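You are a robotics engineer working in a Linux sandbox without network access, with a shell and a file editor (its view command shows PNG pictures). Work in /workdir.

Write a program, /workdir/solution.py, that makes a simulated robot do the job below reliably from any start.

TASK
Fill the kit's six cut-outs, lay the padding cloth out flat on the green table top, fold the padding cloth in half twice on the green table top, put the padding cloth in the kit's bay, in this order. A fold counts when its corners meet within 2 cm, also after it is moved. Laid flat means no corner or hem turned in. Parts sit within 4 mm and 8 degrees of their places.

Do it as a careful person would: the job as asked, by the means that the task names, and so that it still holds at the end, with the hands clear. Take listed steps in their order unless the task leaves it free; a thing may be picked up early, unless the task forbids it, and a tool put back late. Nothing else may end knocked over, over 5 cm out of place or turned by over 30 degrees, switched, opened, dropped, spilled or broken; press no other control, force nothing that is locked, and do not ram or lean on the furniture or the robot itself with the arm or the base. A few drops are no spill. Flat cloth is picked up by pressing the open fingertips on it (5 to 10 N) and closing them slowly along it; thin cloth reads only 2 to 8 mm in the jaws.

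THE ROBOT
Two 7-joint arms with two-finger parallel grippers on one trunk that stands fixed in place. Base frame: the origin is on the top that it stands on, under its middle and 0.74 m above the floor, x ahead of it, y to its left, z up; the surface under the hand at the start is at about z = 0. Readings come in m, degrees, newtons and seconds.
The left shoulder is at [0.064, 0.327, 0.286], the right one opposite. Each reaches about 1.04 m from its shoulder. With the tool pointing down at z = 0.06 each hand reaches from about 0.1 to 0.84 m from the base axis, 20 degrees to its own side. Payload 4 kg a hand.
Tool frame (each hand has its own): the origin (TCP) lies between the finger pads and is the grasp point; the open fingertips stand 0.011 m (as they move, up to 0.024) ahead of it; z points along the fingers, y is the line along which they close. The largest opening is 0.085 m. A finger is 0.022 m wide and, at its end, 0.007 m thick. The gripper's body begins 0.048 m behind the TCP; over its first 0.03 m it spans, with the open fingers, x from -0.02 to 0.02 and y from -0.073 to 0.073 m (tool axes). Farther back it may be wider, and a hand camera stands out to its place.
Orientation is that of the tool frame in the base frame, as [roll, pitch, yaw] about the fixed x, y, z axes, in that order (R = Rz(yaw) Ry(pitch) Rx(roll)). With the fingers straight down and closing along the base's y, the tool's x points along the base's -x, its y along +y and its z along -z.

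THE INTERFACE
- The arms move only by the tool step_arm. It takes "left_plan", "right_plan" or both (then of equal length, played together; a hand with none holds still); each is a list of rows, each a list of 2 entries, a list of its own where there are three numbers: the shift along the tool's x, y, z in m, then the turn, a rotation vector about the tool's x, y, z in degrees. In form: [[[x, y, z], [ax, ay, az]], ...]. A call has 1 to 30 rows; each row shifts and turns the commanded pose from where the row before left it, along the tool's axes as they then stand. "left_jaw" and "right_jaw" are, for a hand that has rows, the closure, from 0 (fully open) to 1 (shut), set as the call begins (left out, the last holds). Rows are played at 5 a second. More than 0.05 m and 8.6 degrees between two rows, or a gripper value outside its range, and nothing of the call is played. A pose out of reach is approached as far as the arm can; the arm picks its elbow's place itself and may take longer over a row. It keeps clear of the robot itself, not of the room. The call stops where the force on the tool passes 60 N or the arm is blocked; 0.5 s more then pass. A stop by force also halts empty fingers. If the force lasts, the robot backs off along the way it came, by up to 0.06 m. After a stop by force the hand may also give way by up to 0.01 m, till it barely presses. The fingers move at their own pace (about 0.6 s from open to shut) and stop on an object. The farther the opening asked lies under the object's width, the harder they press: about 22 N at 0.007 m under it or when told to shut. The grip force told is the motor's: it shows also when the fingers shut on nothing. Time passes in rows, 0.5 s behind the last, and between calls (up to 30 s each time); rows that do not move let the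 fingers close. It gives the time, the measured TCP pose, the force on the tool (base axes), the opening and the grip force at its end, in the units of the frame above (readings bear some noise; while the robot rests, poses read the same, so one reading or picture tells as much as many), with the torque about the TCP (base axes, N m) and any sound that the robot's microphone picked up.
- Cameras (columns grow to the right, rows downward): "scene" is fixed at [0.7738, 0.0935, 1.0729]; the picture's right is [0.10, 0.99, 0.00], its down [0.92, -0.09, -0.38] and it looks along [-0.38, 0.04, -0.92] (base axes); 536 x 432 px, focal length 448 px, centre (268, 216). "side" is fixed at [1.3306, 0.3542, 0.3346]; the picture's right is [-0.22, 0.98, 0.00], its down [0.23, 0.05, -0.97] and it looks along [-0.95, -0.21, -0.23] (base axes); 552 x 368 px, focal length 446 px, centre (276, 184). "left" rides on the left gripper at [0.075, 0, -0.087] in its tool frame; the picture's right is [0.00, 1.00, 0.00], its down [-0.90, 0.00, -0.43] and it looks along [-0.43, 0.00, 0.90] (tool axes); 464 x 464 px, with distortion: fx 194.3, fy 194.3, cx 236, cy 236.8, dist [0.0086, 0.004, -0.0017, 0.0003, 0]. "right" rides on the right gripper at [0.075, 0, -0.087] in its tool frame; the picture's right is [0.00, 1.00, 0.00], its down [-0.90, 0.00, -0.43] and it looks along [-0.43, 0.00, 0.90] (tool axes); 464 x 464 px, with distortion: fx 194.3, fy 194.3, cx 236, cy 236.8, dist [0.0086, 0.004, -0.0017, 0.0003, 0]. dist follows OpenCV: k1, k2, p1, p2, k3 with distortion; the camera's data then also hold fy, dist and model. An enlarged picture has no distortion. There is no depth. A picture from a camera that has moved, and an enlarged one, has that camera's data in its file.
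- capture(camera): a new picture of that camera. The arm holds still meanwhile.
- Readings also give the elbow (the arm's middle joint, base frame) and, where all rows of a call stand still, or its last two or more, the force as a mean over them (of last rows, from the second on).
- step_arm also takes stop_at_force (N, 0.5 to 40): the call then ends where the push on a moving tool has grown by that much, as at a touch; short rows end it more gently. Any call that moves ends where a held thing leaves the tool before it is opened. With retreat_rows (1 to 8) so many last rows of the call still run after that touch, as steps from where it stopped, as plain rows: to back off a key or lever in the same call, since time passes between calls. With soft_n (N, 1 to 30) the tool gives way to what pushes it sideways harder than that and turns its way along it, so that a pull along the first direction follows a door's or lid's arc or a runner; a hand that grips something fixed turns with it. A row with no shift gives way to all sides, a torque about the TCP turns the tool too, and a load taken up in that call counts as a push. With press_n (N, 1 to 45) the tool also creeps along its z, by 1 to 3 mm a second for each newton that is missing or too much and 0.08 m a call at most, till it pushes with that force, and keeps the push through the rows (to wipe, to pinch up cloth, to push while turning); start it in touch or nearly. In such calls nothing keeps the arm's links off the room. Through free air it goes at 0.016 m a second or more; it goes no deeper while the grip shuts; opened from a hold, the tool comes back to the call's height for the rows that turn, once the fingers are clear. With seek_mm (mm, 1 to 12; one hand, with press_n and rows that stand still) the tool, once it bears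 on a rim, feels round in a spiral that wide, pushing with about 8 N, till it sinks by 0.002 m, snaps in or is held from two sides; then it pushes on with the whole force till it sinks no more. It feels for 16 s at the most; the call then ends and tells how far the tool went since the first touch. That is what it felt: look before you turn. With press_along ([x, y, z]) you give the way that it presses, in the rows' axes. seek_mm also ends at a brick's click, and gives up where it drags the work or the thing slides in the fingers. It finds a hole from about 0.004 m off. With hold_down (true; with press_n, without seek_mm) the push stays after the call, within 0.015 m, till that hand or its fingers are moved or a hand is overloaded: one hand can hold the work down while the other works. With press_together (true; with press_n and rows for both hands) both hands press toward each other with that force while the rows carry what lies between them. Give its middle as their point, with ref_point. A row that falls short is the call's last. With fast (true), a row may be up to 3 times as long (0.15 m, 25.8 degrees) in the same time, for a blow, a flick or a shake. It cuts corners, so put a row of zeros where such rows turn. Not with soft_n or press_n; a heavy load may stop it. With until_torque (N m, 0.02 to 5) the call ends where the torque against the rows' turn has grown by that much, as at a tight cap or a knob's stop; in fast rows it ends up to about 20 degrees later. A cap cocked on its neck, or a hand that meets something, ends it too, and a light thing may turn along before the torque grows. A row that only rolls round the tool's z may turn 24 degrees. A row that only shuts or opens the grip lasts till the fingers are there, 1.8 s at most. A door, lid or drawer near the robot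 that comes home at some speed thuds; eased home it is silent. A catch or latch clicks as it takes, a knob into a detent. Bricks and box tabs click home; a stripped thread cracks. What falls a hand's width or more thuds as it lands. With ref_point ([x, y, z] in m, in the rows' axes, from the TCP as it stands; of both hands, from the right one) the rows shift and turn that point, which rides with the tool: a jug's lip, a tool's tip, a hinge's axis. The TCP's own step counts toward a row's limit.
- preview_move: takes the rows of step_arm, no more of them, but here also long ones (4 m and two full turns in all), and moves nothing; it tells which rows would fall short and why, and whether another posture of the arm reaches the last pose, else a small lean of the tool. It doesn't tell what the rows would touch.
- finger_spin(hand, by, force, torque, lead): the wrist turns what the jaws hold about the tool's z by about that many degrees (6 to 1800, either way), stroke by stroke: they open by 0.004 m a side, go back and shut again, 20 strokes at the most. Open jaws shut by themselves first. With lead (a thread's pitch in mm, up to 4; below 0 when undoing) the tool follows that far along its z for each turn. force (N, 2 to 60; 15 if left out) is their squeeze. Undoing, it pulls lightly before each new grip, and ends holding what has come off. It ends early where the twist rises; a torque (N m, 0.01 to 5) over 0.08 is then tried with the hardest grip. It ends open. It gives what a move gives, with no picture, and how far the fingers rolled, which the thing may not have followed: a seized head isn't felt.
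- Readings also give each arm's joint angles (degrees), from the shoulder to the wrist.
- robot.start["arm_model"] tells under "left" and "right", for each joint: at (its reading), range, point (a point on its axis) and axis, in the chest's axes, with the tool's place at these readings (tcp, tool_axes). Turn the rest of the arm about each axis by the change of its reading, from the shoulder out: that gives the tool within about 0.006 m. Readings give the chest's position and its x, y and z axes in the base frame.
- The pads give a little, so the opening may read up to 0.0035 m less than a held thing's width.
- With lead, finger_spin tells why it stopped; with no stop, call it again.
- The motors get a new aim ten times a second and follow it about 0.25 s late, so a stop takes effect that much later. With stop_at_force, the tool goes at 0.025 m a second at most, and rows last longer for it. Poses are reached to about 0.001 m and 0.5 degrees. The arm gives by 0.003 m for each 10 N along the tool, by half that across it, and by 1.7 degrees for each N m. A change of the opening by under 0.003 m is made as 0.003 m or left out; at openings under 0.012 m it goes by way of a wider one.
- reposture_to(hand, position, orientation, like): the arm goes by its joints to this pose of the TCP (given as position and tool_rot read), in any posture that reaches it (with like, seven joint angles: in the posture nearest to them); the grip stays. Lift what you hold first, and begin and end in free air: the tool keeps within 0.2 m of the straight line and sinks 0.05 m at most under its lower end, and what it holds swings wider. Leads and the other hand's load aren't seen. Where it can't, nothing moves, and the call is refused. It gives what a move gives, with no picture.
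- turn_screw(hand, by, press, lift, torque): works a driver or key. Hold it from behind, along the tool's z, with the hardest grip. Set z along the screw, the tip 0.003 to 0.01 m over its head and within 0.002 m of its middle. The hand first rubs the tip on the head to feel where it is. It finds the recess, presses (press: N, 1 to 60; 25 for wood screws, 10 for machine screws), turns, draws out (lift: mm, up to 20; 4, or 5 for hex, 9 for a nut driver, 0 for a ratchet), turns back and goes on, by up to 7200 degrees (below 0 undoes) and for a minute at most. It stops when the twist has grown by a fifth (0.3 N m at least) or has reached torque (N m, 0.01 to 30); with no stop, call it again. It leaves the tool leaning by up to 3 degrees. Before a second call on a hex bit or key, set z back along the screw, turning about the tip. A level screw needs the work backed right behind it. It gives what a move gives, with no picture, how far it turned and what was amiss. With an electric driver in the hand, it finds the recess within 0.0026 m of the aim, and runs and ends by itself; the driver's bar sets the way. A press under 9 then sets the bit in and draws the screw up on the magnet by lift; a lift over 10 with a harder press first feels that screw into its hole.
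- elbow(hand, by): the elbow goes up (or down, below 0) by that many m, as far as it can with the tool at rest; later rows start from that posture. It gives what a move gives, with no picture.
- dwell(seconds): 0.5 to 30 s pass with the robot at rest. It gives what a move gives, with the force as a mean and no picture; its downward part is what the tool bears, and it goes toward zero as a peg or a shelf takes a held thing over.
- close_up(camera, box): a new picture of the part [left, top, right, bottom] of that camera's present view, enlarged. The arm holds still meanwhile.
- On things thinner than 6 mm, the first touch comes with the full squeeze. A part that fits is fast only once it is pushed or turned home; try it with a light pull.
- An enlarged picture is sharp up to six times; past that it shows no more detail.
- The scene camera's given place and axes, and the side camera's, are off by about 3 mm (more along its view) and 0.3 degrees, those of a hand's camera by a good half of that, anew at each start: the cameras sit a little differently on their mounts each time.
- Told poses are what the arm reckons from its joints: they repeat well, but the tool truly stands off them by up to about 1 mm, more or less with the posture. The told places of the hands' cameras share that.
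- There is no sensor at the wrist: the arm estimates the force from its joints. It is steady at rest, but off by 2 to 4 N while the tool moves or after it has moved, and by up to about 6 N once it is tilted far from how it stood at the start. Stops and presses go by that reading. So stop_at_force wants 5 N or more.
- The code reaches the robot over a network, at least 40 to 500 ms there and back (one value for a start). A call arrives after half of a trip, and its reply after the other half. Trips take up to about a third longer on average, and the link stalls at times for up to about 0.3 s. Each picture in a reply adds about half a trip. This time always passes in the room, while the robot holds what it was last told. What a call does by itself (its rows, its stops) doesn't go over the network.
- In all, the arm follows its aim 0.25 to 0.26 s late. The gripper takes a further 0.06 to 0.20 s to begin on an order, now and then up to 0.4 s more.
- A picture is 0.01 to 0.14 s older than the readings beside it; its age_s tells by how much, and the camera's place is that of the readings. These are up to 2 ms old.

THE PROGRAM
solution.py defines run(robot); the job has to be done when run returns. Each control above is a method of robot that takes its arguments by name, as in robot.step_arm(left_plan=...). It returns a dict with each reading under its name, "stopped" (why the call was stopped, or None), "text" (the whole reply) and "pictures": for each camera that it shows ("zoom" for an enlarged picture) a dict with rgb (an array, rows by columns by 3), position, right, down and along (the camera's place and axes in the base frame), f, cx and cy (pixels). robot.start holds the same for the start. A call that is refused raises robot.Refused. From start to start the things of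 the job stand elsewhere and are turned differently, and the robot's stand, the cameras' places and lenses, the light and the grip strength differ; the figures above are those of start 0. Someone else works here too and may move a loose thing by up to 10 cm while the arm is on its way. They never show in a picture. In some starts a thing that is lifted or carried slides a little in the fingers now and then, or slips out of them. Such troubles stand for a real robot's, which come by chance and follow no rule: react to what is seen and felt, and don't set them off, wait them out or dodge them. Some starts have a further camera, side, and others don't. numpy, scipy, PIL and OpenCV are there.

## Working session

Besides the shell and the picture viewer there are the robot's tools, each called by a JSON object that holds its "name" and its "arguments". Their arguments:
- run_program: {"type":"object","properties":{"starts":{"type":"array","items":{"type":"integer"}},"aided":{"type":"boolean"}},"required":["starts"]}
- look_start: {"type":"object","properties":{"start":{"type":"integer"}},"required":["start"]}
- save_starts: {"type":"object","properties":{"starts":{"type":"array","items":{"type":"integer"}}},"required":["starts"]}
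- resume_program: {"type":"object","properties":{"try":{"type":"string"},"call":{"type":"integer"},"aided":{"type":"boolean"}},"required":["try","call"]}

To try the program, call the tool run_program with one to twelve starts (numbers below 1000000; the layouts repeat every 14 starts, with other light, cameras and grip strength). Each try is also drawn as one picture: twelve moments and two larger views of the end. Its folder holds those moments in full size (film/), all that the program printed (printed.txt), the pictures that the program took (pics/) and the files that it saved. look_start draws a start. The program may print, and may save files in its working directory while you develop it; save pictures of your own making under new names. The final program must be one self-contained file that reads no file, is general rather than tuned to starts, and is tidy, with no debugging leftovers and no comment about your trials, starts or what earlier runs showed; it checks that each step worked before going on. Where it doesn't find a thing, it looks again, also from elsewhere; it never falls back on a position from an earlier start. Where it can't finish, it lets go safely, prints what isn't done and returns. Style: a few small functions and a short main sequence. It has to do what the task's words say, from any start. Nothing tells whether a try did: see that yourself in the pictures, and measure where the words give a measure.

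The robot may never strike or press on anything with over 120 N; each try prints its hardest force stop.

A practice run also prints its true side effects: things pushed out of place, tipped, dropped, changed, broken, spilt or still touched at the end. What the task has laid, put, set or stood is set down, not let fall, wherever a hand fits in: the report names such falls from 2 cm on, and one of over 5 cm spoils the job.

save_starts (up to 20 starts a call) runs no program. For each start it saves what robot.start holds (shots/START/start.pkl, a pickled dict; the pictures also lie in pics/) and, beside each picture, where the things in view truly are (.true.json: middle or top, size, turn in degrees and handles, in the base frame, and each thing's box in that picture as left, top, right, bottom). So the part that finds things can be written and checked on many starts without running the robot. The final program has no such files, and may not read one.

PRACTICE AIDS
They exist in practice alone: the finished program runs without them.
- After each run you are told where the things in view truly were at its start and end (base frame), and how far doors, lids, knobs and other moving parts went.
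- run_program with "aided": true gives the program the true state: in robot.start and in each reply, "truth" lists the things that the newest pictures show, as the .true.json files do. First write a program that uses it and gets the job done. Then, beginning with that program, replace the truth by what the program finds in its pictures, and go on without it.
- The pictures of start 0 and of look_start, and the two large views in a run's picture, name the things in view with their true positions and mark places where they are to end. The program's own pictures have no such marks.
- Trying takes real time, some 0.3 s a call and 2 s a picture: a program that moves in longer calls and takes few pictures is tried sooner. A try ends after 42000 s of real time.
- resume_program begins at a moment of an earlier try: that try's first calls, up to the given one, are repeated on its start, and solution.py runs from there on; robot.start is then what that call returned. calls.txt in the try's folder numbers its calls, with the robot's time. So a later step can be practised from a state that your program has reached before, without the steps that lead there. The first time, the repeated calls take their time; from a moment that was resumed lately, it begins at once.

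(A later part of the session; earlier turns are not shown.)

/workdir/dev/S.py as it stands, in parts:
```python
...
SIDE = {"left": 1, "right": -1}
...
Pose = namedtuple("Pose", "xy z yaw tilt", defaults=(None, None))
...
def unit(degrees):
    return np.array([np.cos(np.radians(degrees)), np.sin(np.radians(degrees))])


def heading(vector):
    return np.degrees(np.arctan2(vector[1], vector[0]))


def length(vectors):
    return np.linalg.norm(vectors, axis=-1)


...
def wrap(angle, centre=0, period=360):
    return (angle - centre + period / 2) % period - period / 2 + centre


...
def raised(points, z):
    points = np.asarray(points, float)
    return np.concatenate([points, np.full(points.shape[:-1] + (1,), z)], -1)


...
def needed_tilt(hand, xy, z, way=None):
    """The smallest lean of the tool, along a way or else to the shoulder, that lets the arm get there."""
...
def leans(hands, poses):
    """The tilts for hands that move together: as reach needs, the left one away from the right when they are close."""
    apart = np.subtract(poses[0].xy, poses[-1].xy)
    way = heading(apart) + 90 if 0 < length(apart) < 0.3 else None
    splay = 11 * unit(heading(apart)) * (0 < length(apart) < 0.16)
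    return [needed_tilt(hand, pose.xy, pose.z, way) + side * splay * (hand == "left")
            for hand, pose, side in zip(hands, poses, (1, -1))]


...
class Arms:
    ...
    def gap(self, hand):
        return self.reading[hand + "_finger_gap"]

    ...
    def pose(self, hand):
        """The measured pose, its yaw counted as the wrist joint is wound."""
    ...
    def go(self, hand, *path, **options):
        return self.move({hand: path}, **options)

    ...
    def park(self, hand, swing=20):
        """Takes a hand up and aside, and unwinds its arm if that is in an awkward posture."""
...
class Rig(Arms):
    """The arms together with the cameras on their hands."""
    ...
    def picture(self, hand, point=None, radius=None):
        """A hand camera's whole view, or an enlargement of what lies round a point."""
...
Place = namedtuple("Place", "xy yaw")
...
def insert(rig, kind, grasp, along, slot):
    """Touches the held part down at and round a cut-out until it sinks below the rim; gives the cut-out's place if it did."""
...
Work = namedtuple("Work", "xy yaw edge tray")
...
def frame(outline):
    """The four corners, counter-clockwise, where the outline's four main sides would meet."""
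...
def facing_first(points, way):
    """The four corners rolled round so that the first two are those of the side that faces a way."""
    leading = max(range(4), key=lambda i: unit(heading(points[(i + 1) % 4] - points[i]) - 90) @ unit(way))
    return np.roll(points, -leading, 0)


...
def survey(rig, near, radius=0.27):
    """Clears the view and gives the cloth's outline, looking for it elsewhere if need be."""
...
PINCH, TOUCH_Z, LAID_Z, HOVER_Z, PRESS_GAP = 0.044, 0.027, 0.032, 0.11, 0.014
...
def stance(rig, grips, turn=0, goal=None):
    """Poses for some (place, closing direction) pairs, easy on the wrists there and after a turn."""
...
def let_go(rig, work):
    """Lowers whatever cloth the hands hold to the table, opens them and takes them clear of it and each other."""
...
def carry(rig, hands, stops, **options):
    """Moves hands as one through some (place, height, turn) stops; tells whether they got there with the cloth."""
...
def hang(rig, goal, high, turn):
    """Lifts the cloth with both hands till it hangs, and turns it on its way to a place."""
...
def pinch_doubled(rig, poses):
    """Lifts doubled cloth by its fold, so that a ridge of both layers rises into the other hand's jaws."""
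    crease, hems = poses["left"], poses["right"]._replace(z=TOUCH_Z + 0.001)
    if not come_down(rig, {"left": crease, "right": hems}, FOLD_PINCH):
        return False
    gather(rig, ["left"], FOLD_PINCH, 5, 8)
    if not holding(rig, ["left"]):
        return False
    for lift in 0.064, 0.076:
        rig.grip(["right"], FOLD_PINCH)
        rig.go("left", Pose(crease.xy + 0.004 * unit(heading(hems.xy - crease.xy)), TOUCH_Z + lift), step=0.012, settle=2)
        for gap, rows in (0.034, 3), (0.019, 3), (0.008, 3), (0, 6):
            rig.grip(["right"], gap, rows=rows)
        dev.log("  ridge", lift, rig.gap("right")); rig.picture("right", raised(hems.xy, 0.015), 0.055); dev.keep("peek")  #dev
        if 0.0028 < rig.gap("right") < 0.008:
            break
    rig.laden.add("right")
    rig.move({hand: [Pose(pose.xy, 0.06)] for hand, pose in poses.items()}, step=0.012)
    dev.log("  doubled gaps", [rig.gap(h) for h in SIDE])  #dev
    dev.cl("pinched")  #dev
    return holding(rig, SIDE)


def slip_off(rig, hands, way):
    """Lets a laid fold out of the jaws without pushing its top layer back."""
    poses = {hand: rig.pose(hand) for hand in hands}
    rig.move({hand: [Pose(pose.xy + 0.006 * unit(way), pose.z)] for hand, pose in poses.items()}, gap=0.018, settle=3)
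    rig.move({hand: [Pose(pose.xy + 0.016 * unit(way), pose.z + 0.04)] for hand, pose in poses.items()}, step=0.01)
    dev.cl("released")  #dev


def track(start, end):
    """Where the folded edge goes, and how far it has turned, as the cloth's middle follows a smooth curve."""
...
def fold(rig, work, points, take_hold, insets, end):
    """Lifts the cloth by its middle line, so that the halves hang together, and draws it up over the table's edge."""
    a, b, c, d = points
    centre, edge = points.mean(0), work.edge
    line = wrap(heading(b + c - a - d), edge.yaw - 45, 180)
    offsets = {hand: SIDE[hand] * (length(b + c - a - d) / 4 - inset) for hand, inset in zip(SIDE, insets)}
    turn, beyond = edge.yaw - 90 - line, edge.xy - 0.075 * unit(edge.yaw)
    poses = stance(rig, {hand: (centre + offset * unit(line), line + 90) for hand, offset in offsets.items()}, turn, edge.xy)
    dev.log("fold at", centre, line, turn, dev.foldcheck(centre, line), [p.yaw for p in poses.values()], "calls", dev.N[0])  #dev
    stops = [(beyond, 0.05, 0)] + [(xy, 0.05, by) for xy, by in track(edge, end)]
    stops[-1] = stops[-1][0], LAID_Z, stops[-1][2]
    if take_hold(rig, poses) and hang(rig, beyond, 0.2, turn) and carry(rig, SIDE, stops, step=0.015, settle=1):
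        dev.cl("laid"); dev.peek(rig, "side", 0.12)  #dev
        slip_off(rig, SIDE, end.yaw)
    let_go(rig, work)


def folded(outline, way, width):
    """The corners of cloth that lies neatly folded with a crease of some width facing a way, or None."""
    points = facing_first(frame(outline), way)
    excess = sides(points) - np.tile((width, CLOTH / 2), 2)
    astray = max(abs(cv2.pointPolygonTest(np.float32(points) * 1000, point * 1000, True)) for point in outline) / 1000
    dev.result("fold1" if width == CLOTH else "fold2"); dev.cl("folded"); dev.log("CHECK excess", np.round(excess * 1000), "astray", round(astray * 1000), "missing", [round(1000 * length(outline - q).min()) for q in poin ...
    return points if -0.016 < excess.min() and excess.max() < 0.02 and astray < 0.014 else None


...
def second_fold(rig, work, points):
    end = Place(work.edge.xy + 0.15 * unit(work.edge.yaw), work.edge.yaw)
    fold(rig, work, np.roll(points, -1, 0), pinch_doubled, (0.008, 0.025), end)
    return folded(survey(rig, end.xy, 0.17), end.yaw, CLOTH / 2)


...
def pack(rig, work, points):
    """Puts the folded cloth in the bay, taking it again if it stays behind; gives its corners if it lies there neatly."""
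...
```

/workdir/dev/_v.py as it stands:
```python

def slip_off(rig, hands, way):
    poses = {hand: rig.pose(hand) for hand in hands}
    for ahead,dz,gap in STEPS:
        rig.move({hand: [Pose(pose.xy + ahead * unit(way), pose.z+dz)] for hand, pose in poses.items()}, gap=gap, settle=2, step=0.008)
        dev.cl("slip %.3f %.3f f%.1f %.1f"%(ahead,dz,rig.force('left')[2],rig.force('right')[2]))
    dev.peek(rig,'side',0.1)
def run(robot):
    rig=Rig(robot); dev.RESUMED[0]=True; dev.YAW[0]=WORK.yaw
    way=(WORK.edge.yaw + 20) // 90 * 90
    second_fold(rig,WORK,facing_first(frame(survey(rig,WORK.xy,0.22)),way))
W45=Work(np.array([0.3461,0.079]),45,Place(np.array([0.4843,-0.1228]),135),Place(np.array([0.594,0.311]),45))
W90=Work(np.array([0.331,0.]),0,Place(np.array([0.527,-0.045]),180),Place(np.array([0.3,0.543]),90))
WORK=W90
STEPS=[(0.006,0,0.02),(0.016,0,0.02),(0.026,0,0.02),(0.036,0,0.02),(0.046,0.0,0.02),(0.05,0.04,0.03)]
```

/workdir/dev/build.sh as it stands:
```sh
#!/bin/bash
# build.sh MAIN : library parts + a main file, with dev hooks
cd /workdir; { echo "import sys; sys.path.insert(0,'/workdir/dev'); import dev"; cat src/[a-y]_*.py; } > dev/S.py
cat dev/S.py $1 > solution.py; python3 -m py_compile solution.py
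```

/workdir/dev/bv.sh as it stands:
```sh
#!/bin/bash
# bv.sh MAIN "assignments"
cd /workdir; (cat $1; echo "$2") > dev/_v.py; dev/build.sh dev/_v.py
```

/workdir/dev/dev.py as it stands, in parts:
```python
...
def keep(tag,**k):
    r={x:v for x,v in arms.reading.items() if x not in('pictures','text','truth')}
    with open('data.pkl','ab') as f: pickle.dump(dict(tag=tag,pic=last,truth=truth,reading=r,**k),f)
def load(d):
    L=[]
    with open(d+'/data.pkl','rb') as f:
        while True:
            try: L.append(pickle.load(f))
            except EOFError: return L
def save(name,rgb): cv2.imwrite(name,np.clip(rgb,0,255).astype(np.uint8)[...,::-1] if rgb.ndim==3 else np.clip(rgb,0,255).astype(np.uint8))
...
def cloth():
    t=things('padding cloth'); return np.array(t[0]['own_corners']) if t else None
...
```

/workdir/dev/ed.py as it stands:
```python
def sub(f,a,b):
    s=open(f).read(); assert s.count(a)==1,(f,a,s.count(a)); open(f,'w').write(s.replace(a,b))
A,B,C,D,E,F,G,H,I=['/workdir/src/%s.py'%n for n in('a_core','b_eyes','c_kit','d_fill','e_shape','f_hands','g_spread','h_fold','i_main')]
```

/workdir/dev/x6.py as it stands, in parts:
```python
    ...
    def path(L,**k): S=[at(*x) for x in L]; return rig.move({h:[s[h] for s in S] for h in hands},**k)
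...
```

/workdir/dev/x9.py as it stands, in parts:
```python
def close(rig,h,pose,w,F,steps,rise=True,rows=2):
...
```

View /workdir/dev/m1.png

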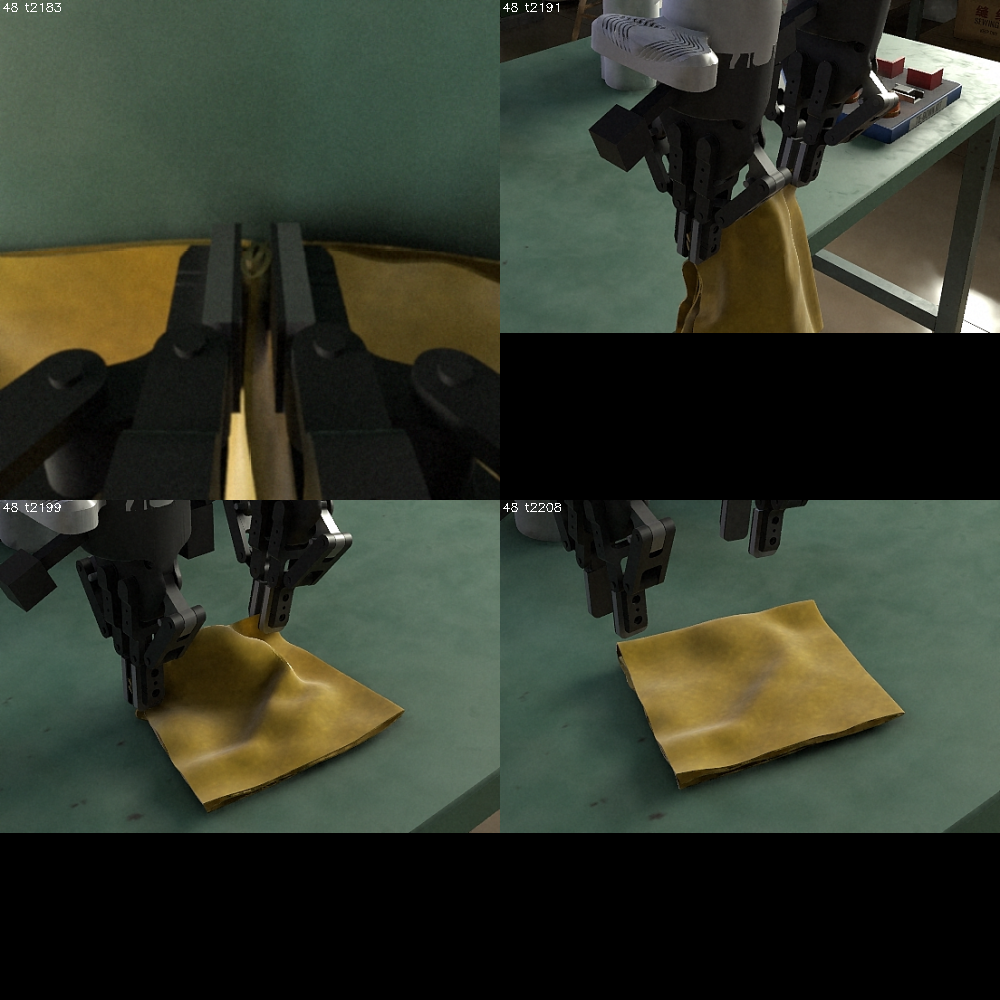

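```bash
cd /workdir && python3 - <<'E'
import re,glob,numpy as np
pts=lambda l:np.array([[int(x) for x in t.split()] for t in re.findall(r'\(([-\d ]+)\)',l)],float)
for d in sorted(glob.glob('runs/107_*')):
    L=open(d+'/log.txt').read().split('\n')
    for i,l in enumerate(L):
        if 'doubled gaps' in l:
            s=d[-2:]
            for m in L[i:i+22]:
                if 'SURVEY' in m: break
                if ' # ' in m and '(' in m:
                    C=pts(m); D=np.linalg.norm(C[:,None]-C,axis=2); E=np.linalg.norm(C[:,None,:2]-C[:,:2],axis=2)
                    s+=' %s %d/%d'%(m.split()[2],D.max(),E.max())
                    if m.split()[2]=='hang': s+=str(np.int32(np.sort(C[:,2])-C[:,2].min()))
            print(s)
E
sed -n '/fold at/,$p' runs/107_start49/log.txt | grep -n "short\|stopped\|fold at" | cut -c1-250 | head -20; grep -c "short" runs/107_*/log.txt
```

```text
42 pinched 251/251 hang 26/25[ 0 14 15 19] laid 15/15 released 15/15 folded 15/15 pinched 15/15 in 12/9 released 12/9 folded 12/9
43 pinched 241/241 hang 44/43[ 0  8  9 17] laid 22/22 released 22/22 folded 22/22 pinched 22/22 in 11/10 released 10/10 folded 10/10
44 pinched 242/242 hang 55/55[ 0  1 11 20] laid 17/16 released 18/17 folded 18/17 pinched 18/17 in 10/6 released 11/7 folded 11/7
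45 pinched 243/243 hang 49/49[0 4 6 8] laid 16/11 released 16/11 folded 16/11 pinched 16/12 in 14/7 released 15/7 folded 15/7
45 pinched 245/245 hang 31/31[ 0  4  4 12] laid 17/16 released 17/16 folded 17/16 pinched 17/16 in 15/11 released 15/11
46 pinched 237/237 hang 27/27[ 0  4  6 10] laid 19/14 released 18/14 folded 18/14 pinched 19/14 in 19/10 released 19/10 folded 19/10
47 pinched 236/236 hang 57/56[ 0  4  8 18] laid 30/25 released 30/26 folded 30/26 pinched 31/26 in 31/25 released 31/26 folded 31/26
48 pinched 276/276 hang 113/104[ 0  1 44 62] laid 114/114 released 114/114 folded 114/114
49 pinched 270/270 hang 43/39[ 0 24 27 29] laid 24/24 released 23/23 folded 23/23
49 pinched 288/288 hang 94/82[ 0  2 29 49] laid 121/121 released 120/120 folded 120/120
50 pinched 263/263 hang 62/61[ 0  1 17 26] laid 23/23 released 21/21 folded 21/21 pinched 22/22 in 14/12 released 14/12 folded 14/12
51 pinched 268/268 hang 41/37[ 0  5  6 23] laid 43/40 released 45/42 folded 45/42 pinched 44/41 in 43/39 released 44/41 folded 44/41
52 pinched 242/242 hang 58/58[0 3 7 8] laid 144/144 released 142/142 folded 142/142 pinched 137/136 in 57/57 released 58/58 folded 58/58
53 pinched 241/241 hang 32/32[ 0  8  9 11] laid 13/13 released 12/12 folded 12/12 pinched 12/12 in 7/6 released 7/7 folded 7/7
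1:  510 fold at [0.3458 0.077 ] 41.36 3.645 [n [-156.  153.  158. -152.] e [-158. -154.  161.  154.]] [221.4 221.4] calls 282
12:  574 fold at [0.3433 0.0919] 91.89 -46.89 [n [-159. -154.  161.  155.] e [-74. -72. -80. -70.]] [271.9 271.9] calls 312
88: 1100 fold at [0.3667 0.0879] 50.15 -5.152 [n [-153.  157.  158. -158.] e [ 156.  157. -156. -158.]] [230.2 230.2] calls 573
99: 1164 fold at [0.3429 0.0897] 89.83 -44.83 [n [ 165.  149. -165. -148.] e [-62. -76. -65. -66.]] [269.8 269.8] calls 603
100: 1168    short right 0.05043 [ 0.3425 -0.0163  0.2357] 269.8 at [  0.378   -0.0497   0.2487 260.834    1.0656  -2.8059] [49.2 18.1 13.5 96.2 -7.8 65.6 47.7]
105: 1216    short left 0.0139 [ 0.5463 -0.1015  0.2   ] 224.8 at [  0.5451  -0.1082   0.2121 224.6307   8.1185   8.4302] [28.8 57.5 -28.8 36.4 12.2 89.3 -89.9]
108: 1224    stopped: stopped in row 2 (left hand): the force on the tool passed its limit at 64 N (the readings are from after the stop) (hand on the other arm); the commanded pose is now the measured one
223: 1873    short right 0.3025 [0.1524 0.0934 0.2364] 131.3 at [  0.418   -0.0427   0.2856 150.7003  -0.3106   0.0596] [46.8 21.5 11.8 83.9 -4.2 74.8 -64]
228: 1904    stopped: stopped in row 1 (right hand): the held thing left the tool; the commanded pose is now the measured one
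261: 2117    short right 0.3123 [0.1469 0.0975 0.2356] 135.7 at [  0.4208  -0.0427   0.2889 154.0008  -0.4011  -0.1381] [47.5 21.6 13.4 83.3 -4.9 75.3 -59.9]
runs/107_start42/log.txt:2
runs/107_start43/log.txt:0
runs/107_start44/log.txt:2
runs/107_start45/log.txt:17
runs/107_start46/log.txt:3
runs/107_start47/log.txt:1
runs/107_start48/log.txt:18
runs/107_start49/log.txt:4
runs/107_start50/log.txt:0
runs/107_start51/log.txt:7
runs/107_start52/log.txt:3
runs/107_start53/log.txt:2
```

```bash
cd /workdir && python3 - <<'E'
import re,glob,numpy as np
R=[]
for d in sorted(glob.glob('runs/0[89]*')+glob.glob('runs/1*')):
    try: L=open(d+'/log.txt').read().split('\n')
    except: continue
    for i,l in enumerate(L):
        if 'RESULT fold' in l and i+2<len(L) and 'CHECK' in L[i+2]:
            k=l.split()[2]; v=max(float(x) for x in re.findall(r'[\d.]+',l.split(k)[1]))
            ex=np.array(re.search(r'excess \[([^\]]+)\]',L[i+2]).group(1).split(),float); a=int(re.search(r'astray (\d+)',L[i+2]).group(1))
            R.append((k+('B' if 'BAY' in L[i-1] else ''),v,ex.min(),ex.max(),a,d[5:]))
for k in('fold1','fold2','fold2B'):
    S=sorted([r for r in R if r[0]==k and r[3]<25 and r[4]<20 and r[2]>-25],key=lambda r:r[1])
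    print(k,' '.join('%d:(%d,%d,%d)'%r[1:5] for r in S))
E
```

```text
fold1 4:(0,2,4) 4:(2,7,6) 6:(1,5,4) 6:(0,4,6) 6:(0,3,3) 8:(-1,3,4) 8:(0,4,4) 9:(-1,3,3) 9:(1,5,3) 11:(3,8,5) 11:(2,7,4) 11:(-1,7,9) 12:(2,6,4) 13:(1,11,6) 13:(1,4,3) 13:(1,5,4) 13:(-7,9,8) 13:(2,8,7) 14:(0,2,3) 14:(2,10,4) 14:(-1,5,5) 14:(2,3,5) 15:(0,14,7) 15:(1,9,5) 15:(3,5,4) 15:(0,8,10) 16:(-1,10,6) 16:(-3,15,5) 16:(0,11,9) 16:(4,6,6) 16:(4,8,4) 16:(1,4,5) 16:(2,5,4) 17:(-4,8,6) 17:(-3,5,5) 18:(-2,9,12) 18:(0,11,6) 20:(-3,5,5) 20:(0,8,6) 21:(-15,15,13) 23:(0,19,12) 24:(1,4,6) 24:(3,5,10) 43:(0,5,6)
fold2 10:(2,6,3) 11:(4,8,4) 11:(3,8,4) 12:(-3,10,3) 12:(2,7,2) 13:(2,7,2) 13:(2,8,1) 15:(2,6,4) 15:(2,9,2) 15:(-3,8,5) 16:(-4,6,3) 17:(-1,10,5) 17:(5,7,7) 18:(0,5,1) 18:(-4,11,5) 19:(-2,17,11) 19:(2,8,4) 20:(2,14,8) 20:(-1,8,3) 21:(3,8,3) 21:(2,7,2) 21:(0,6,2) 22:(0,7,6) 22:(0,10,5) 22:(-3,13,8) 22:(-1,6,4) 22:(-1,13,8) 23:(2,6,2) 23:(-1,8,5) 25:(0,18,12) 26:(2,8,3) 26:(-2,20,16) 28:(2,8,3) 31:(-1,7,5) 34:(1,16,7) 45:(-4,7,6) 142:(-5,7,4)
fold2B 7:(5,9,3) 8:(3,8,4) 8:(2,6,2) 10:(3,11,6) 10:(3,8,2) 11:(2,5,3) 11:(-1,7,5) 11:(3,9,2) 11:(0,8,3) 12:(2,6,2) 12:(1,6,12) 12:(4,9,2) 12:(-1,8,3) 15:(0,11,4) 16:(3,8,3) 16:(-1,7,13) 16:(3,7,14) 17:(-1,13,6) 18:(0,8,3) 19:(-7,9,5) 19:(3,8,2) 20:(2,14,8) 21:(0,14,8) 21:(3,14,8) 22:(4,8,2) 22:(1,5,2) 22:(-1,11,6) 23:(4,14,13) 27:(-1,12,8) 27:(2,8,2) 29:(-6,9,9) 32:(2,8,5) 34:(2,19,6) 34:(3,19,7) 35:(3,20,7) 45:(-2,9,4) 58:(1,6,4)
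```

```bash
cd /workdir && python3 - <<'E'
import sys; sys.path.insert(0,'dev')
from ed import *
sub(H,'pinch_doubled, (0.008, 0.025), end)','pinch_doubled, (0.008, 0.02), end)')
sub(H,'''        dev.log("  ridge", lift, rig.gap("right")); rig.picture("right", raised(hems.xy, 0.015), 0.055); dev.keep("peek")  #dev''','''        dev.log("  ridge", lift, rig.gap("right"))  #dev''')
sub(H,'''pose.z + 0.04)] for hand, pose in poses.items()}, step=0.01)''','''pose.z + 0.04)] for hand, pose in poses.items()}, step=0.01, gap=0.028)''')
sub(H,'''    centre, edge = points.mean(0), work.edge
    line = wrap(heading(b + c - a - d), edge.yaw - 45, 180)
''','''    edge = work.edge
    line = wrap(heading(b + c - a - d), edge.yaw - 45, 180)
    centre = points.mean(0) + 0.002 * unit(line - 90)  # the half that comes to lie beneath has the longer way round
''')
sub(H,'excess.max() < 0.02 and astray < 0.014','excess.max() < 0.0135 and astray < 0.0145')
sub(A,'''    """The tilts for hands that move together: as reach needs, the left one away from the right when they are close."""''','''    """The tilts for hands that move together: as reach needs, and away from each other when they are close."""''')
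sub(A,'''    splay = 11 * unit(heading(apart)) * (0 < length(apart) < 0.16)
    return [needed_tilt(hand, pose.xy, pose.z, way) + side * splay * (hand == "left")
''','''    splay = unit(heading(apart)) * (0 < length(apart) < 0.16)
    return [needed_tilt(hand, pose.xy, pose.z, way) + side * splay * {"left": 11, "right": 5}[hand]
''')
E
cat > dev/x39.py <<'E'

def run(robot):
    rig=Rig(robot); dev.RESUMED[0]=True; dev.YAW[0]=WORK.yaw
    way=(WORK.edge.yaw + 20) // 90 * 90
    p=second_fold(rig,WORK,facing_first(frame(survey(rig,WORK.xy,0.22)),way))
    if p is not None: pack(rig,WORK,p)
W45=Work(np.array([0.3461,0.079]),45,Place(np.array([0.4843,-0.1228]),135),Place(np.array([0.594,0.311]),45))
W90=Work(np.array([0.331,0.]),0,Place(np.array([0.527,-0.045]),180),Place(np.array([0.3,0.543]),90))
WORK=W90
E
dev/bv.sh dev/x39.py ""
```

```text
(no output)
```

{"name": "resume_program", "arguments": {"try": "107_start48", "call": 1089, "aided": true}}

```text
start 48: the program ran to its end; ended at 2273 s after 72 calls; force stops 0; side effects: none; picture: runs/113_start48/film.png
truly, at the start (base frame, m): lashing coil middle [0.355, 0.203, 0.013], turned -131.0 degrees; small cam buckle middle [0.214, 0.258, 0.01], turned -112.0 degrees; edge guard middle [0.213, 0.154, 0.018], turned -160.0 degrees; lashing coil middle [0.459, 0.156, 0.013], turned 172.0 degrees; small cam buckle middle [0.32, 0.302, 0.01], turned 117.0 degrees; edge guard middle [0.236, 0.348, 0.018], turned 94.0 degrees; padding cloth middle [0.34, -0.082, 0.018], its own corners [[0.393, -0.167, 0.01], [0.397, -0.079, 0.001], [0.371, 0.002, 0.001], [0.249, -0.101, 0.001]], 23% lying open; green table top top [0.18, 0.21, 0.0], turned 90.0 degrees; kit's bay top [0.224, 0.54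, 0.004], turned 90.0 degrees; kit tray middle [0.3, 0.54, 0.012], turned 90.0 degrees
truly, at the end (base frame, m): lashing coil middle [0.372, 0.474, 0.029], turned -131.0 degrees; small cam buckle middle [0.44, 0.546, 0.026], turned 90.0 degrees; edge guard middle [0.372, 0.614, 0.034], turned 90.0 degrees; lashing coil middle [0.44, 0.474, 0.029], turned -173.0 degrees; small cam buckle middle [0.372, 0.545, 0.026], turned 90.0 degrees; edge guard middle [0.439, 0.613, 0.034], turned 180.0 degrees; padding cloth middle [0.223, 0.541, 0.008], its own corners [[0.15, 0.465, 0.005], [0.156, 0.465, 0.007], [0.148, 0.465, 0.017], [0.147, 0.474, 0.005]], 25% lying open; green table top top [0.18, 0.21, 0.0], turned 90.0 degrees; kit's bay top [0.224, 0.54, 0.004], turned 90.0 degrees; kit tray middle [0.3, 0.54, 0.012], turned 90.0 degrees; leaflet middle [-0.021, 0.615, 0.133], turned 90.0 degrees
```

```bash
cd /workdir && cut -c1-200 runs/113_start48/log.txt && dev/bv.sh dev/x0.py "dev.LIMIT[0]=2600"
```

```text
 2133 fold at [ 0.3181 -0.0009] 179 -88.98 [n [-157.  157.  157. -153.] e [-75. -72. -76. -78.]] [179 179] calls 8
 2146   pressed [[left 0.024 7.6 [-11.2965   0.2978]]]
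 2160   pinched [[left 0.005 5.2 0.0265 [0.246  0.0009] 178.9]]
 2183   ridge 0.064 0.0059
 2185   doubled gaps [0.0043 0.0059]
 2185   # pinched (371 -119 8) (382 115 1) (386 114 7) (374 -115 6) open 0.36 top 0.072 sides [234 7 229 5] diag [233 230]
 2191   gaps [0.0043 0.005]
 2191   # hang (617 -118 58) (622 -115 57) (645 -134 65) (615 -120 62) open 0.08 top 0.209 sides [6 31 33 5] diag [33 10]
 2200   # laid (422 -137 1) (424 -131 2) (425 -141 9) (403 -140 1) open 0.22 top 0.043 sides [6 12 23 19] diag [9 23]
 2203   # released (421 -137 1) (422 -131 2) (425 -140 12) (402 -140 1) open 0.25 top 0.019 sides [6 14 25 19] diag [12 22]
 2221 RESULT fold2 max 25
 2221   # folded (421 -137 1) (422 -131 2) (425 -140 12) (402 -140 1) open 0.25 top 0.019 sides [6 14 25 19] diag [12 22]
 2221 CHECK excess [-1.  6.  7.  5.] astray 2 missing [1 2 1 3] calls 46
 2224 tray 0.6965 [0.3   0.543] 90
 2233   pressed [[left 0.0251 8.4 [-0.5402  0.3977]]]
 2246   pinched [[left 0.0059 4.7 0.0272 [ 0.3003 -0.0443] 259.8]]
 2246   # pinched (421 -137 1) (423 -131 2) (425 -139 13) (403 -141 1) open 0.24 top 0.022 sides [6 14 25 18] diag [13 22]
 2258   # in (150 464 5) (156 464 7) (148 463 16) (147 473 5) open 0.23 top 0.03 sides [6 12 15 9] diag [11 13]
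 2262   # released (150 465 5) (156 465 7) (148 465 17) (147 474 5) open 0.25 top 0.021 sides [6 13 15 9] diag [12 13]
 2273 BAY margins [21. 20.] [28. 21.]
 2273 RESULT fold2 max 15
 2273   # folded (150 465 5) (156 465 7) (148 465 17) (147 474 5) open 0.25 top 0.021 sides [6 13 15 9] diag [12 13]
 2273 CHECK excess [2. 8. 7. 7.] astray 3 missing [2 1 1 1] calls 72
```

```bash
cd /workdir && python3 - <<'E'
import sys; sys.path.insert(0,'dev')
import dev,cv2,numpy as np
T=[]
for r,ix in(('113_start48',(2,3)),('112_start48',(3,4))):
    L=dev.load('runs/'+r); print([(i,x['tag']) for i,x in enumerate(L)])
    for i in ix:
        im=np.asarray(L[i]['pic']['rgb']).astype(np.float32); h,w=im.shape[:2]; print(h,w)
        im=im[h//4:h, w//8:w*7//8]
        T.append(cv2.resize(np.clip(255*(im/255)**0.6,0,255),(760,506),interpolation=cv2.INTER_CUBIC))
dev.save('dev/m1.png',np.vstack([np.hstack(T[:2]),np.hstack(T[2:])]))
E
```

```text
[(0, 'cloth'), (1, 'peek'), (2, 'peek'), (3, 'cloth'), (4, 'peek'), (5, 'cloth')]
368 552
464 464
[(0, 'cloth'), (1, 'peek'), (2, 'peek'), (3, 'peek'), (4, 'peek'), (5, 'cloth'), (6, 'cloth')]
368 552
368 552
```

View /workdir/dev/m1.png

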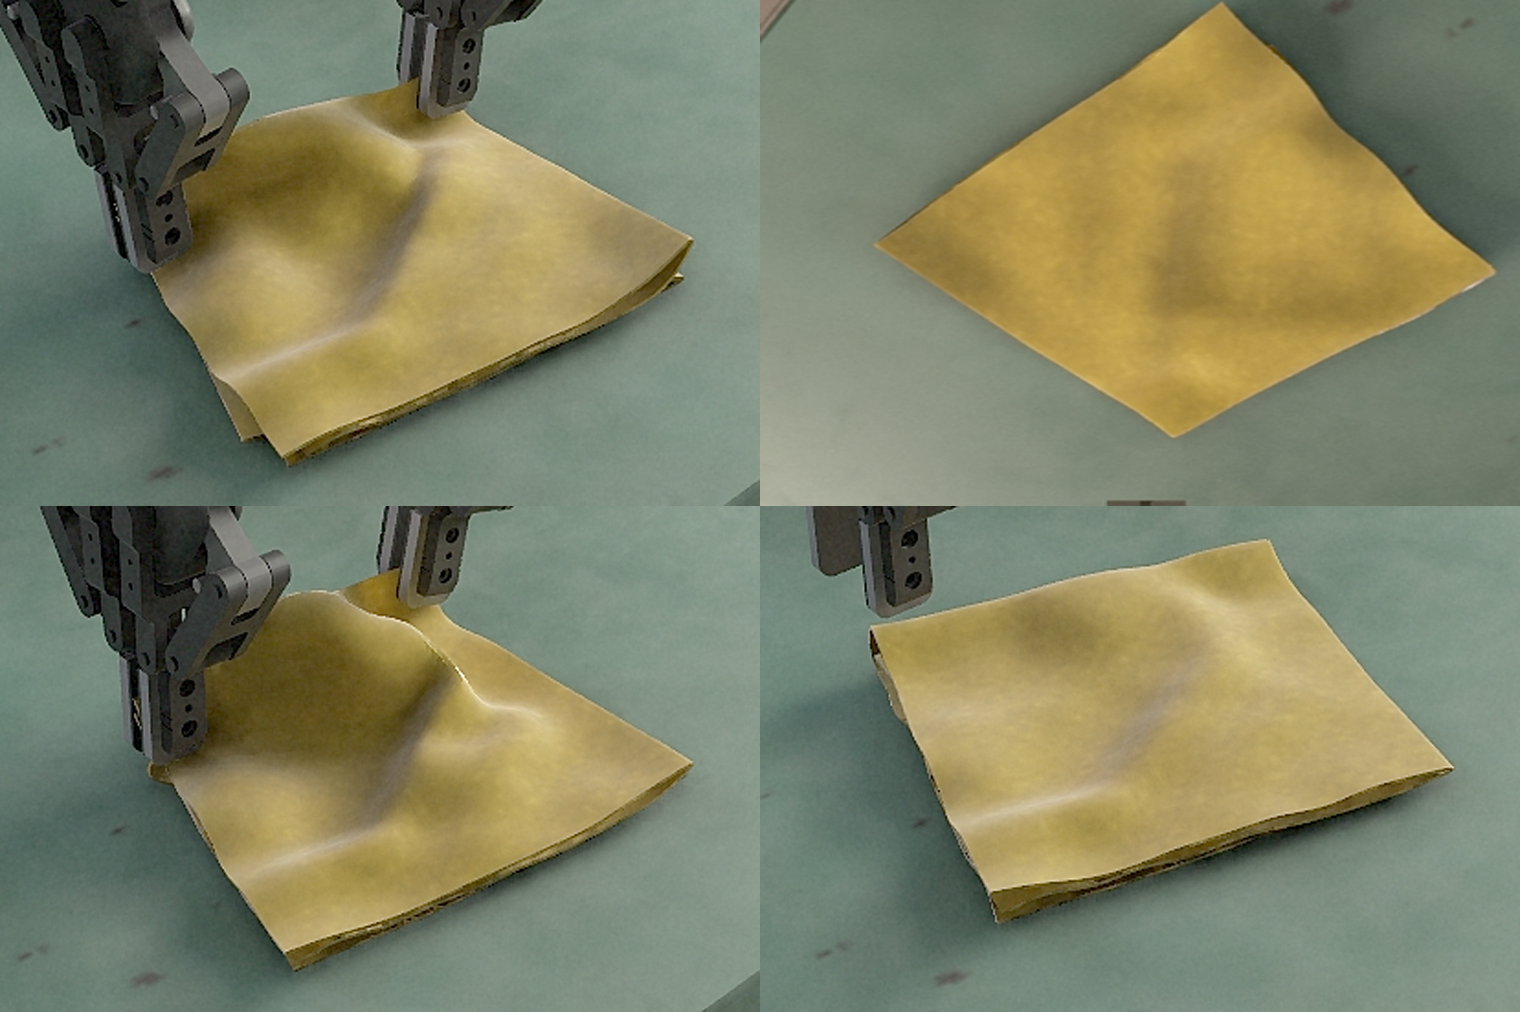

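```bash
cd /workdir && python3 - <<'E'
import sys; sys.path.insert(0,'dev')
from ed import *
sub(H,'''    stops = [(beyond, 0.05, 0)] + [(xy, 0.05, by) for xy, by in track(edge, end)]
    stops[-1] = stops[-1][0], LAID_Z, stops[-1][2]
''','''    stops = [(xy, LAID_Z + 0.001, by) for xy, by in [(beyond, 0), *track(edge, end)]]
''')
E
dev/bv.sh dev/x39.py "pack=lambda *a:None"
```

```text
(no output)
```

{"name": "resume_program", "arguments": {"try": "107_start48", "call": 1089, "aided": true}}

```text
start 48: the program ran to its end; ended at 2219 s after 46 calls; force stops 0; side effects: none; picture: runs/114_start48/film.png
truly, at the start (base frame, m): lashing coil middle [0.355, 0.203, 0.013], turned -131.0 degrees; small cam buckle middle [0.214, 0.258, 0.01], turned -112.0 degrees; edge guard middle [0.213, 0.154, 0.018], turned -160.0 degrees; lashing coil middle [0.459, 0.156, 0.013], turned 172.0 degrees; small cam buckle middle [0.32, 0.302, 0.01], turned 117.0 degrees; edge guard middle [0.236, 0.348, 0.018], turned 94.0 degrees; padding cloth middle [0.34, -0.082, 0.018], its own corners [[0.393, -0.167, 0.01], [0.397, -0.079, 0.001], [0.371, 0.002, 0.001], [0.249, -0.101, 0.001]], 23% lying open; green table top top [0.18, 0.21, 0.0], turned 90.0 degrees; kit's bay top [0.224, 0.54, 0.004], turned 90.0 degrees; kit tray middle [0.3, 0.54, 0.012], turned 90.0 degrees
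truly, at the end (base frame, m): lashing coil middle [0.372, 0.474, 0.029], turned -131.0 degrees; small cam buckle middle [0.44, 0.546, 0.026], turned 90.0 degrees; edge guard middle [0.372, 0.614, 0.034], turned 90.0 degrees; lashing coil middle [0.44, 0.474, 0.029], turned -173.0 degrees; small cam buckle middle [0.372, 0.545, 0.026], turned 90.0 degrees; edge guard middle [0.439, 0.613, 0.034], turned 180.0 degrees; padding cloth middle [0.359, -0.051, 0.005], its own corners [[0.426, -0.13, 0.001], [0.425, -0.132, 0.002], [0.427, -0.135, 0.013], [0.407, -0.128, 0.001]], 26% lying open; green table top top [0.18, 0.21, 0.0], turned 90.0 degrees; kit's bay top [0.224, 0.54, 0.004], turned 90.0 degrees
```

```bash
cd /workdir && cut -c1-200 runs/114_start48/log.txt && python3 - <<'E'
import sys; sys.path.insert(0,'dev')
import dev,cv2,numpy as np
T=[]
for r,ix in(('114_start48',(1,2)),):
    L=dev.load('runs/'+r)
    for i in ix:
        im=np.asarray(L[i]['pic']['rgb']).astype(np.float32); h,w=im.shape[:2]
        T.append(cv2.resize(np.clip(255*(im/255)**0.6,0,255),(760,506),interpolation=cv2.INTER_CUBIC))
dev.save('dev/m1.png',np.hstack(T[:2]))
E
```

```text
 2133 fold at [ 0.3181 -0.0009] 179 -88.98 [n [-157.  157.  157. -153.] e [-75. -72. -76. -78.]] [179 179] calls 8
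 2146   pressed [[left 0.024 8 [-11.1892   0.6986]]]
 2160   pinched [[left 0.0053 6.4 0.0268 [ 0.2473 -0.    ] 178.8]]
 2179   ridge 0.064 0.005
 2180   doubled gaps [0.0053 0.005]
 2180   # pinched (368 -119 9) (379 113 1) (383 113 7) (371 -115 8) open 0.35 top 0.072 sides [232 7 228 5] diag [232 228]
 2187   gaps [0.0053 0.005]
 2187   # hang (620 -108 57) (627 -111 58) (659 -127 70) (616 -113 62) open 0.08 top 0.21 sides [8 38 46 8] diag [45 12]
 2196   # laid (424 -132 1) (422 -133 2) (424 -137 9) (404 -128 1) open 0.22 top 0.044 sides [2 8 23 20] diag [9 19]
 2199   # released (426 -130 1) (425 -132 2) (427 -135 13) (407 -128 1) open 0.26 top 0.021 sides [2 12 24 19] diag [13 18]
 2219 RESULT fold2 max 24
 2219   # folded (426 -130 1) (425 -132 2) (427 -135 13) (407 -128 1) open 0.26 top 0.021 sides [2 12 24 19] diag [13 18]
 2219 CHECK excess [-2.  6.  6.  5.] astray 2 missing [0 2 1 3] calls 46
```

View /workdir/dev/m1.png

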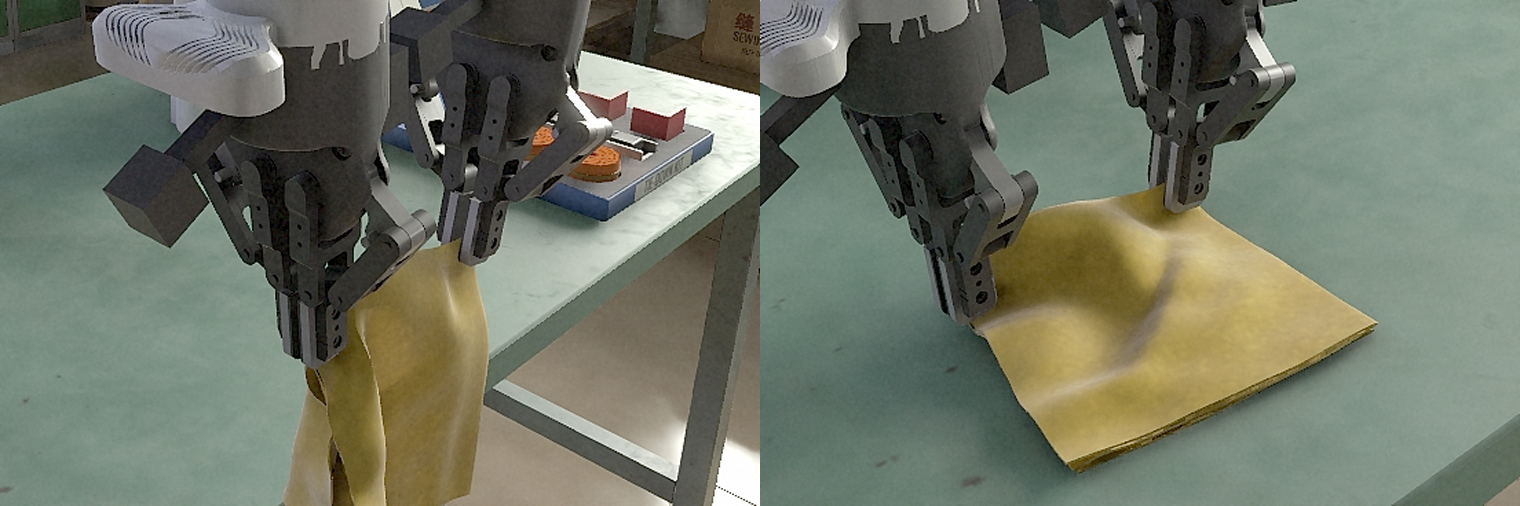

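```bash
cd /workdir && cat > dev/x40.py <<'E'

_slip=slip_off
def see(rig,tag,r=0.05,back=0.015):
    p=rig.pose('right'); rig.picture('right',raised(p.xy-back*unit(WORK.edge.yaw),p.z-0.024),r); dev.keep('peek'); dev.cl(tag)
def fold(rig, work, points, take_hold, insets, end):
    a, b, c, d = points
    edge = work.edge
    line = wrap(heading(b + c - a - d), edge.yaw - 45, 180)
    centre = points.mean(0) + 0.002 * unit(line - 90)
    offsets = {hand: SIDE[hand] * (length(b + c - a - d) / 4 - inset) for hand, inset in zip(SIDE, insets)}
    turn, beyond = edge.yaw - 90 - line, edge.xy - 0.075 * unit(edge.yaw)
    poses = stance(rig, {hand: (centre + offset * unit(line), line + 90) for hand, offset in offsets.items()}, turn, edge.xy)
    way=unit(edge.yaw)
    take_hold(rig, poses); hang(rig, beyond, 0.2, turn); see(rig,'hang')
    for k,(steps) in enumerate(([(-0.075,0.05),(0.04,0.05)],[(0.16,0.05)],[(0.2,LAID_Z)],[(0.22,0.08)],[(0.26,LAID_Z+0.01)])):
        carry(rig,SIDE,[(edge.xy+s*way,z,0) for s,z in steps],step=0.015,settle=1); see(rig,'stage%d'%k)
    slip_off(rig,SIDE,end.yaw)
    let_go(rig,work); rig.park('left')
    C=dev.cloth(); q=np.array([C[0,0]-0.08,C[0,1]]); yaw=rig.pose('right').yaw
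    rig.go('right',Pose(q-0.06*unit(yaw),0.06,yaw,-35*unit(yaw))); rig.picture('right',raised(q,0.005),0.085); dev.keep('peek'); dev.cl('side')
def run(robot):
    rig=Rig(robot); dev.RESUMED[0]=True; dev.YAW[0]=WORK.yaw
    way=(WORK.edge.yaw + 20) // 90 * 90
    points=facing_first(frame(survey(rig,WORK.xy,0.22)),way)
    fold(rig, WORK, np.roll(points, -1, 0), pinch_doubled, (0.008, 0.02), Place(WORK.edge.xy,WORK.edge.yaw))
W90=Work(np.array([0.331,0.]),0,Place(np.array([0.527,-0.045]),180),Place(np.array([0.3,0.543]),90))
WORK=W90
E
dev/bv.sh dev/x40.py ""
```

```text
(no output)
```

{"name": "resume_program", "arguments": {"try": "107_start48", "call": 1089, "aided": true}}

```text
start 48: the program ran to its end; ended at 2204 s after 51 calls; force stops 0; side effects: none; picture: runs/115_start48/film.png
truly, at the start (base frame, m): lashing coil middle [0.355, 0.203, 0.013], turned -131.0 degrees; small cam buckle middle [0.214, 0.258, 0.01], turned -112.0 degrees; edge guard middle [0.213, 0.154, 0.018], turned -160.0 degrees; lashing coil middle [0.459, 0.156, 0.013], turned 172.0 degrees; small cam buckle middle [0.32, 0.302, 0.01], turned 117.0 degrees; edge guard middle [0.236, 0.348, 0.018], turned 94.0 degrees; padding cloth middle [0.34, -0.082, 0.018], its own corners [[0.393, -0.167, 0.01], [0.397, -0.079, 0.001], [0.371, 0.002, 0.001], [0.249, -0.101, 0.001]], 23% lying open; green table top top [0.18, 0.21, 0.0], turned 90.0 degrees; kit's bay top [0.224, 0.54, 0.004], turned 90.0 degrees; kit tray middle [0.3, 0.54, 0.012], turned 90.0 degrees
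truly, at the end (base frame, m): lashing coil middle [0.372, 0.474, 0.029], turned -131.0 degrees; small cam buckle middle [0.44, 0.546, 0.026], turned 90.0 degrees; edge guard middle [0.372, 0.614, 0.034], turned 90.0 degrees; lashing coil middle [0.44, 0.474, 0.029], turned -173.0 degrees; small cam buckle middle [0.372, 0.545, 0.026], turned 90.0 degrees; edge guard middle [0.439, 0.613, 0.034], turned 180.0 degrees; padding cloth middle [0.318, -0.05, 0.005], its own corners [[0.386, -0.128, 0.001], [0.385, -0.129, 0.003], [0.388, -0.135, 0.012], [0.368, -0.132, 0.001]], 26% lying open; green table top top [0.18, 0.21, 0.0], turned 90.0 degrees; kit's bay top [0.224, 0.54, 0.004], turned 90.0 degrees; kit tray middle [0.3, 0.54, 0.012], turned 90.0 degrees
```

```bash
cd /workdir && cut -c1-140 runs/115_start48/log.txt && python3 - <<'E'
import sys; sys.path.insert(0,'dev')
import dev,cv2,numpy as np
L=[x for x in dev.load('runs/115_start48') if x['tag']=='peek'][1:]
T=[cv2.resize(np.clip(255*(np.asarray(x['pic']['rgb'])/255)**0.5,0,255),(400,400),interpolation=cv2.INTER_CUBIC)[::-1,::-1] for x in L]
T+=[T[0]*0]*(-len(T)%4)
dev.save('dev/m1.png',np.vstack([np.hstack(T[:4]),np.hstack(T[4:])]))
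E
```

```text
 2146   pressed [[left 0.0239 7 [-10.8972   0.2473]]]
 2155   pinched [[left 0.0036 30.9 0.0267 [ 0.2467 -0.0007] 178.8]]
 2170   ridge 0.064 0.0053
 2171   doubled gaps [0.0033 0.0053]
 2171   # pinched (374 -110 8) (376 115 1) (380 115 7) (377 -106 7) open 0.36 top 0.072 sides [225 7 221 5] diag [225 221]
 2177   gaps [0.0033 0.005]
 2177   # hang (623 -116 61) (630 -109 60) (657 -124 69) (619 -121 66) open 0.08 top 0.211 sides [10 32 38 8] diag [36 17]
 2177   # hang (625 -116 61) (630 -109 60) (656 -126 69) (620 -122 66) open 0.08 top 0.211 sides [9 32 36 9] diag [34 17]
 2182   # stage0 (535 -125 -64) (543 -119 -62) (551 -136 -62) (537 -131 -53) open 0.12 top 0.062 sides [10 19 17 13] diag [20 16]
 2185   # stage1 (484 -128 1) (482 -129 2) (484 -138 8) (467 -133 1) open 0.22 top 0.061 sides [2 11 19 18] diag [12 16]
 2187   # stage2 (445 -131 1) (444 -132 2) (446 -141 7) (426 -135 1) open 0.22 top 0.043 sides [2 10 22 19] diag [12 18]
 2189   # stage3 (406 -131 1) (405 -132 2) (408 -140 6) (386 -135 1) open 0.19 top 0.091 sides [2 9 23 20] diag [10 19]
 2191   # stage4 (386 -128 1) (384 -129 2) (387 -137 8) (367 -132 1) open 0.22 top 0.053 sides [2 10 22 19] diag [11 17]
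 2194   # released (386 -128 1) (385 -129 3) (388 -135 12) (368 -132 1) open 0.26 top 0.019 sides [2 11 23 18] diag [13 17]
 2204   # side (386 -128 1) (385 -129 3) (388 -135 12) (368 -132 1) open 0.26 top 0.019 sides [2 11 23 18] diag [13 17]
```

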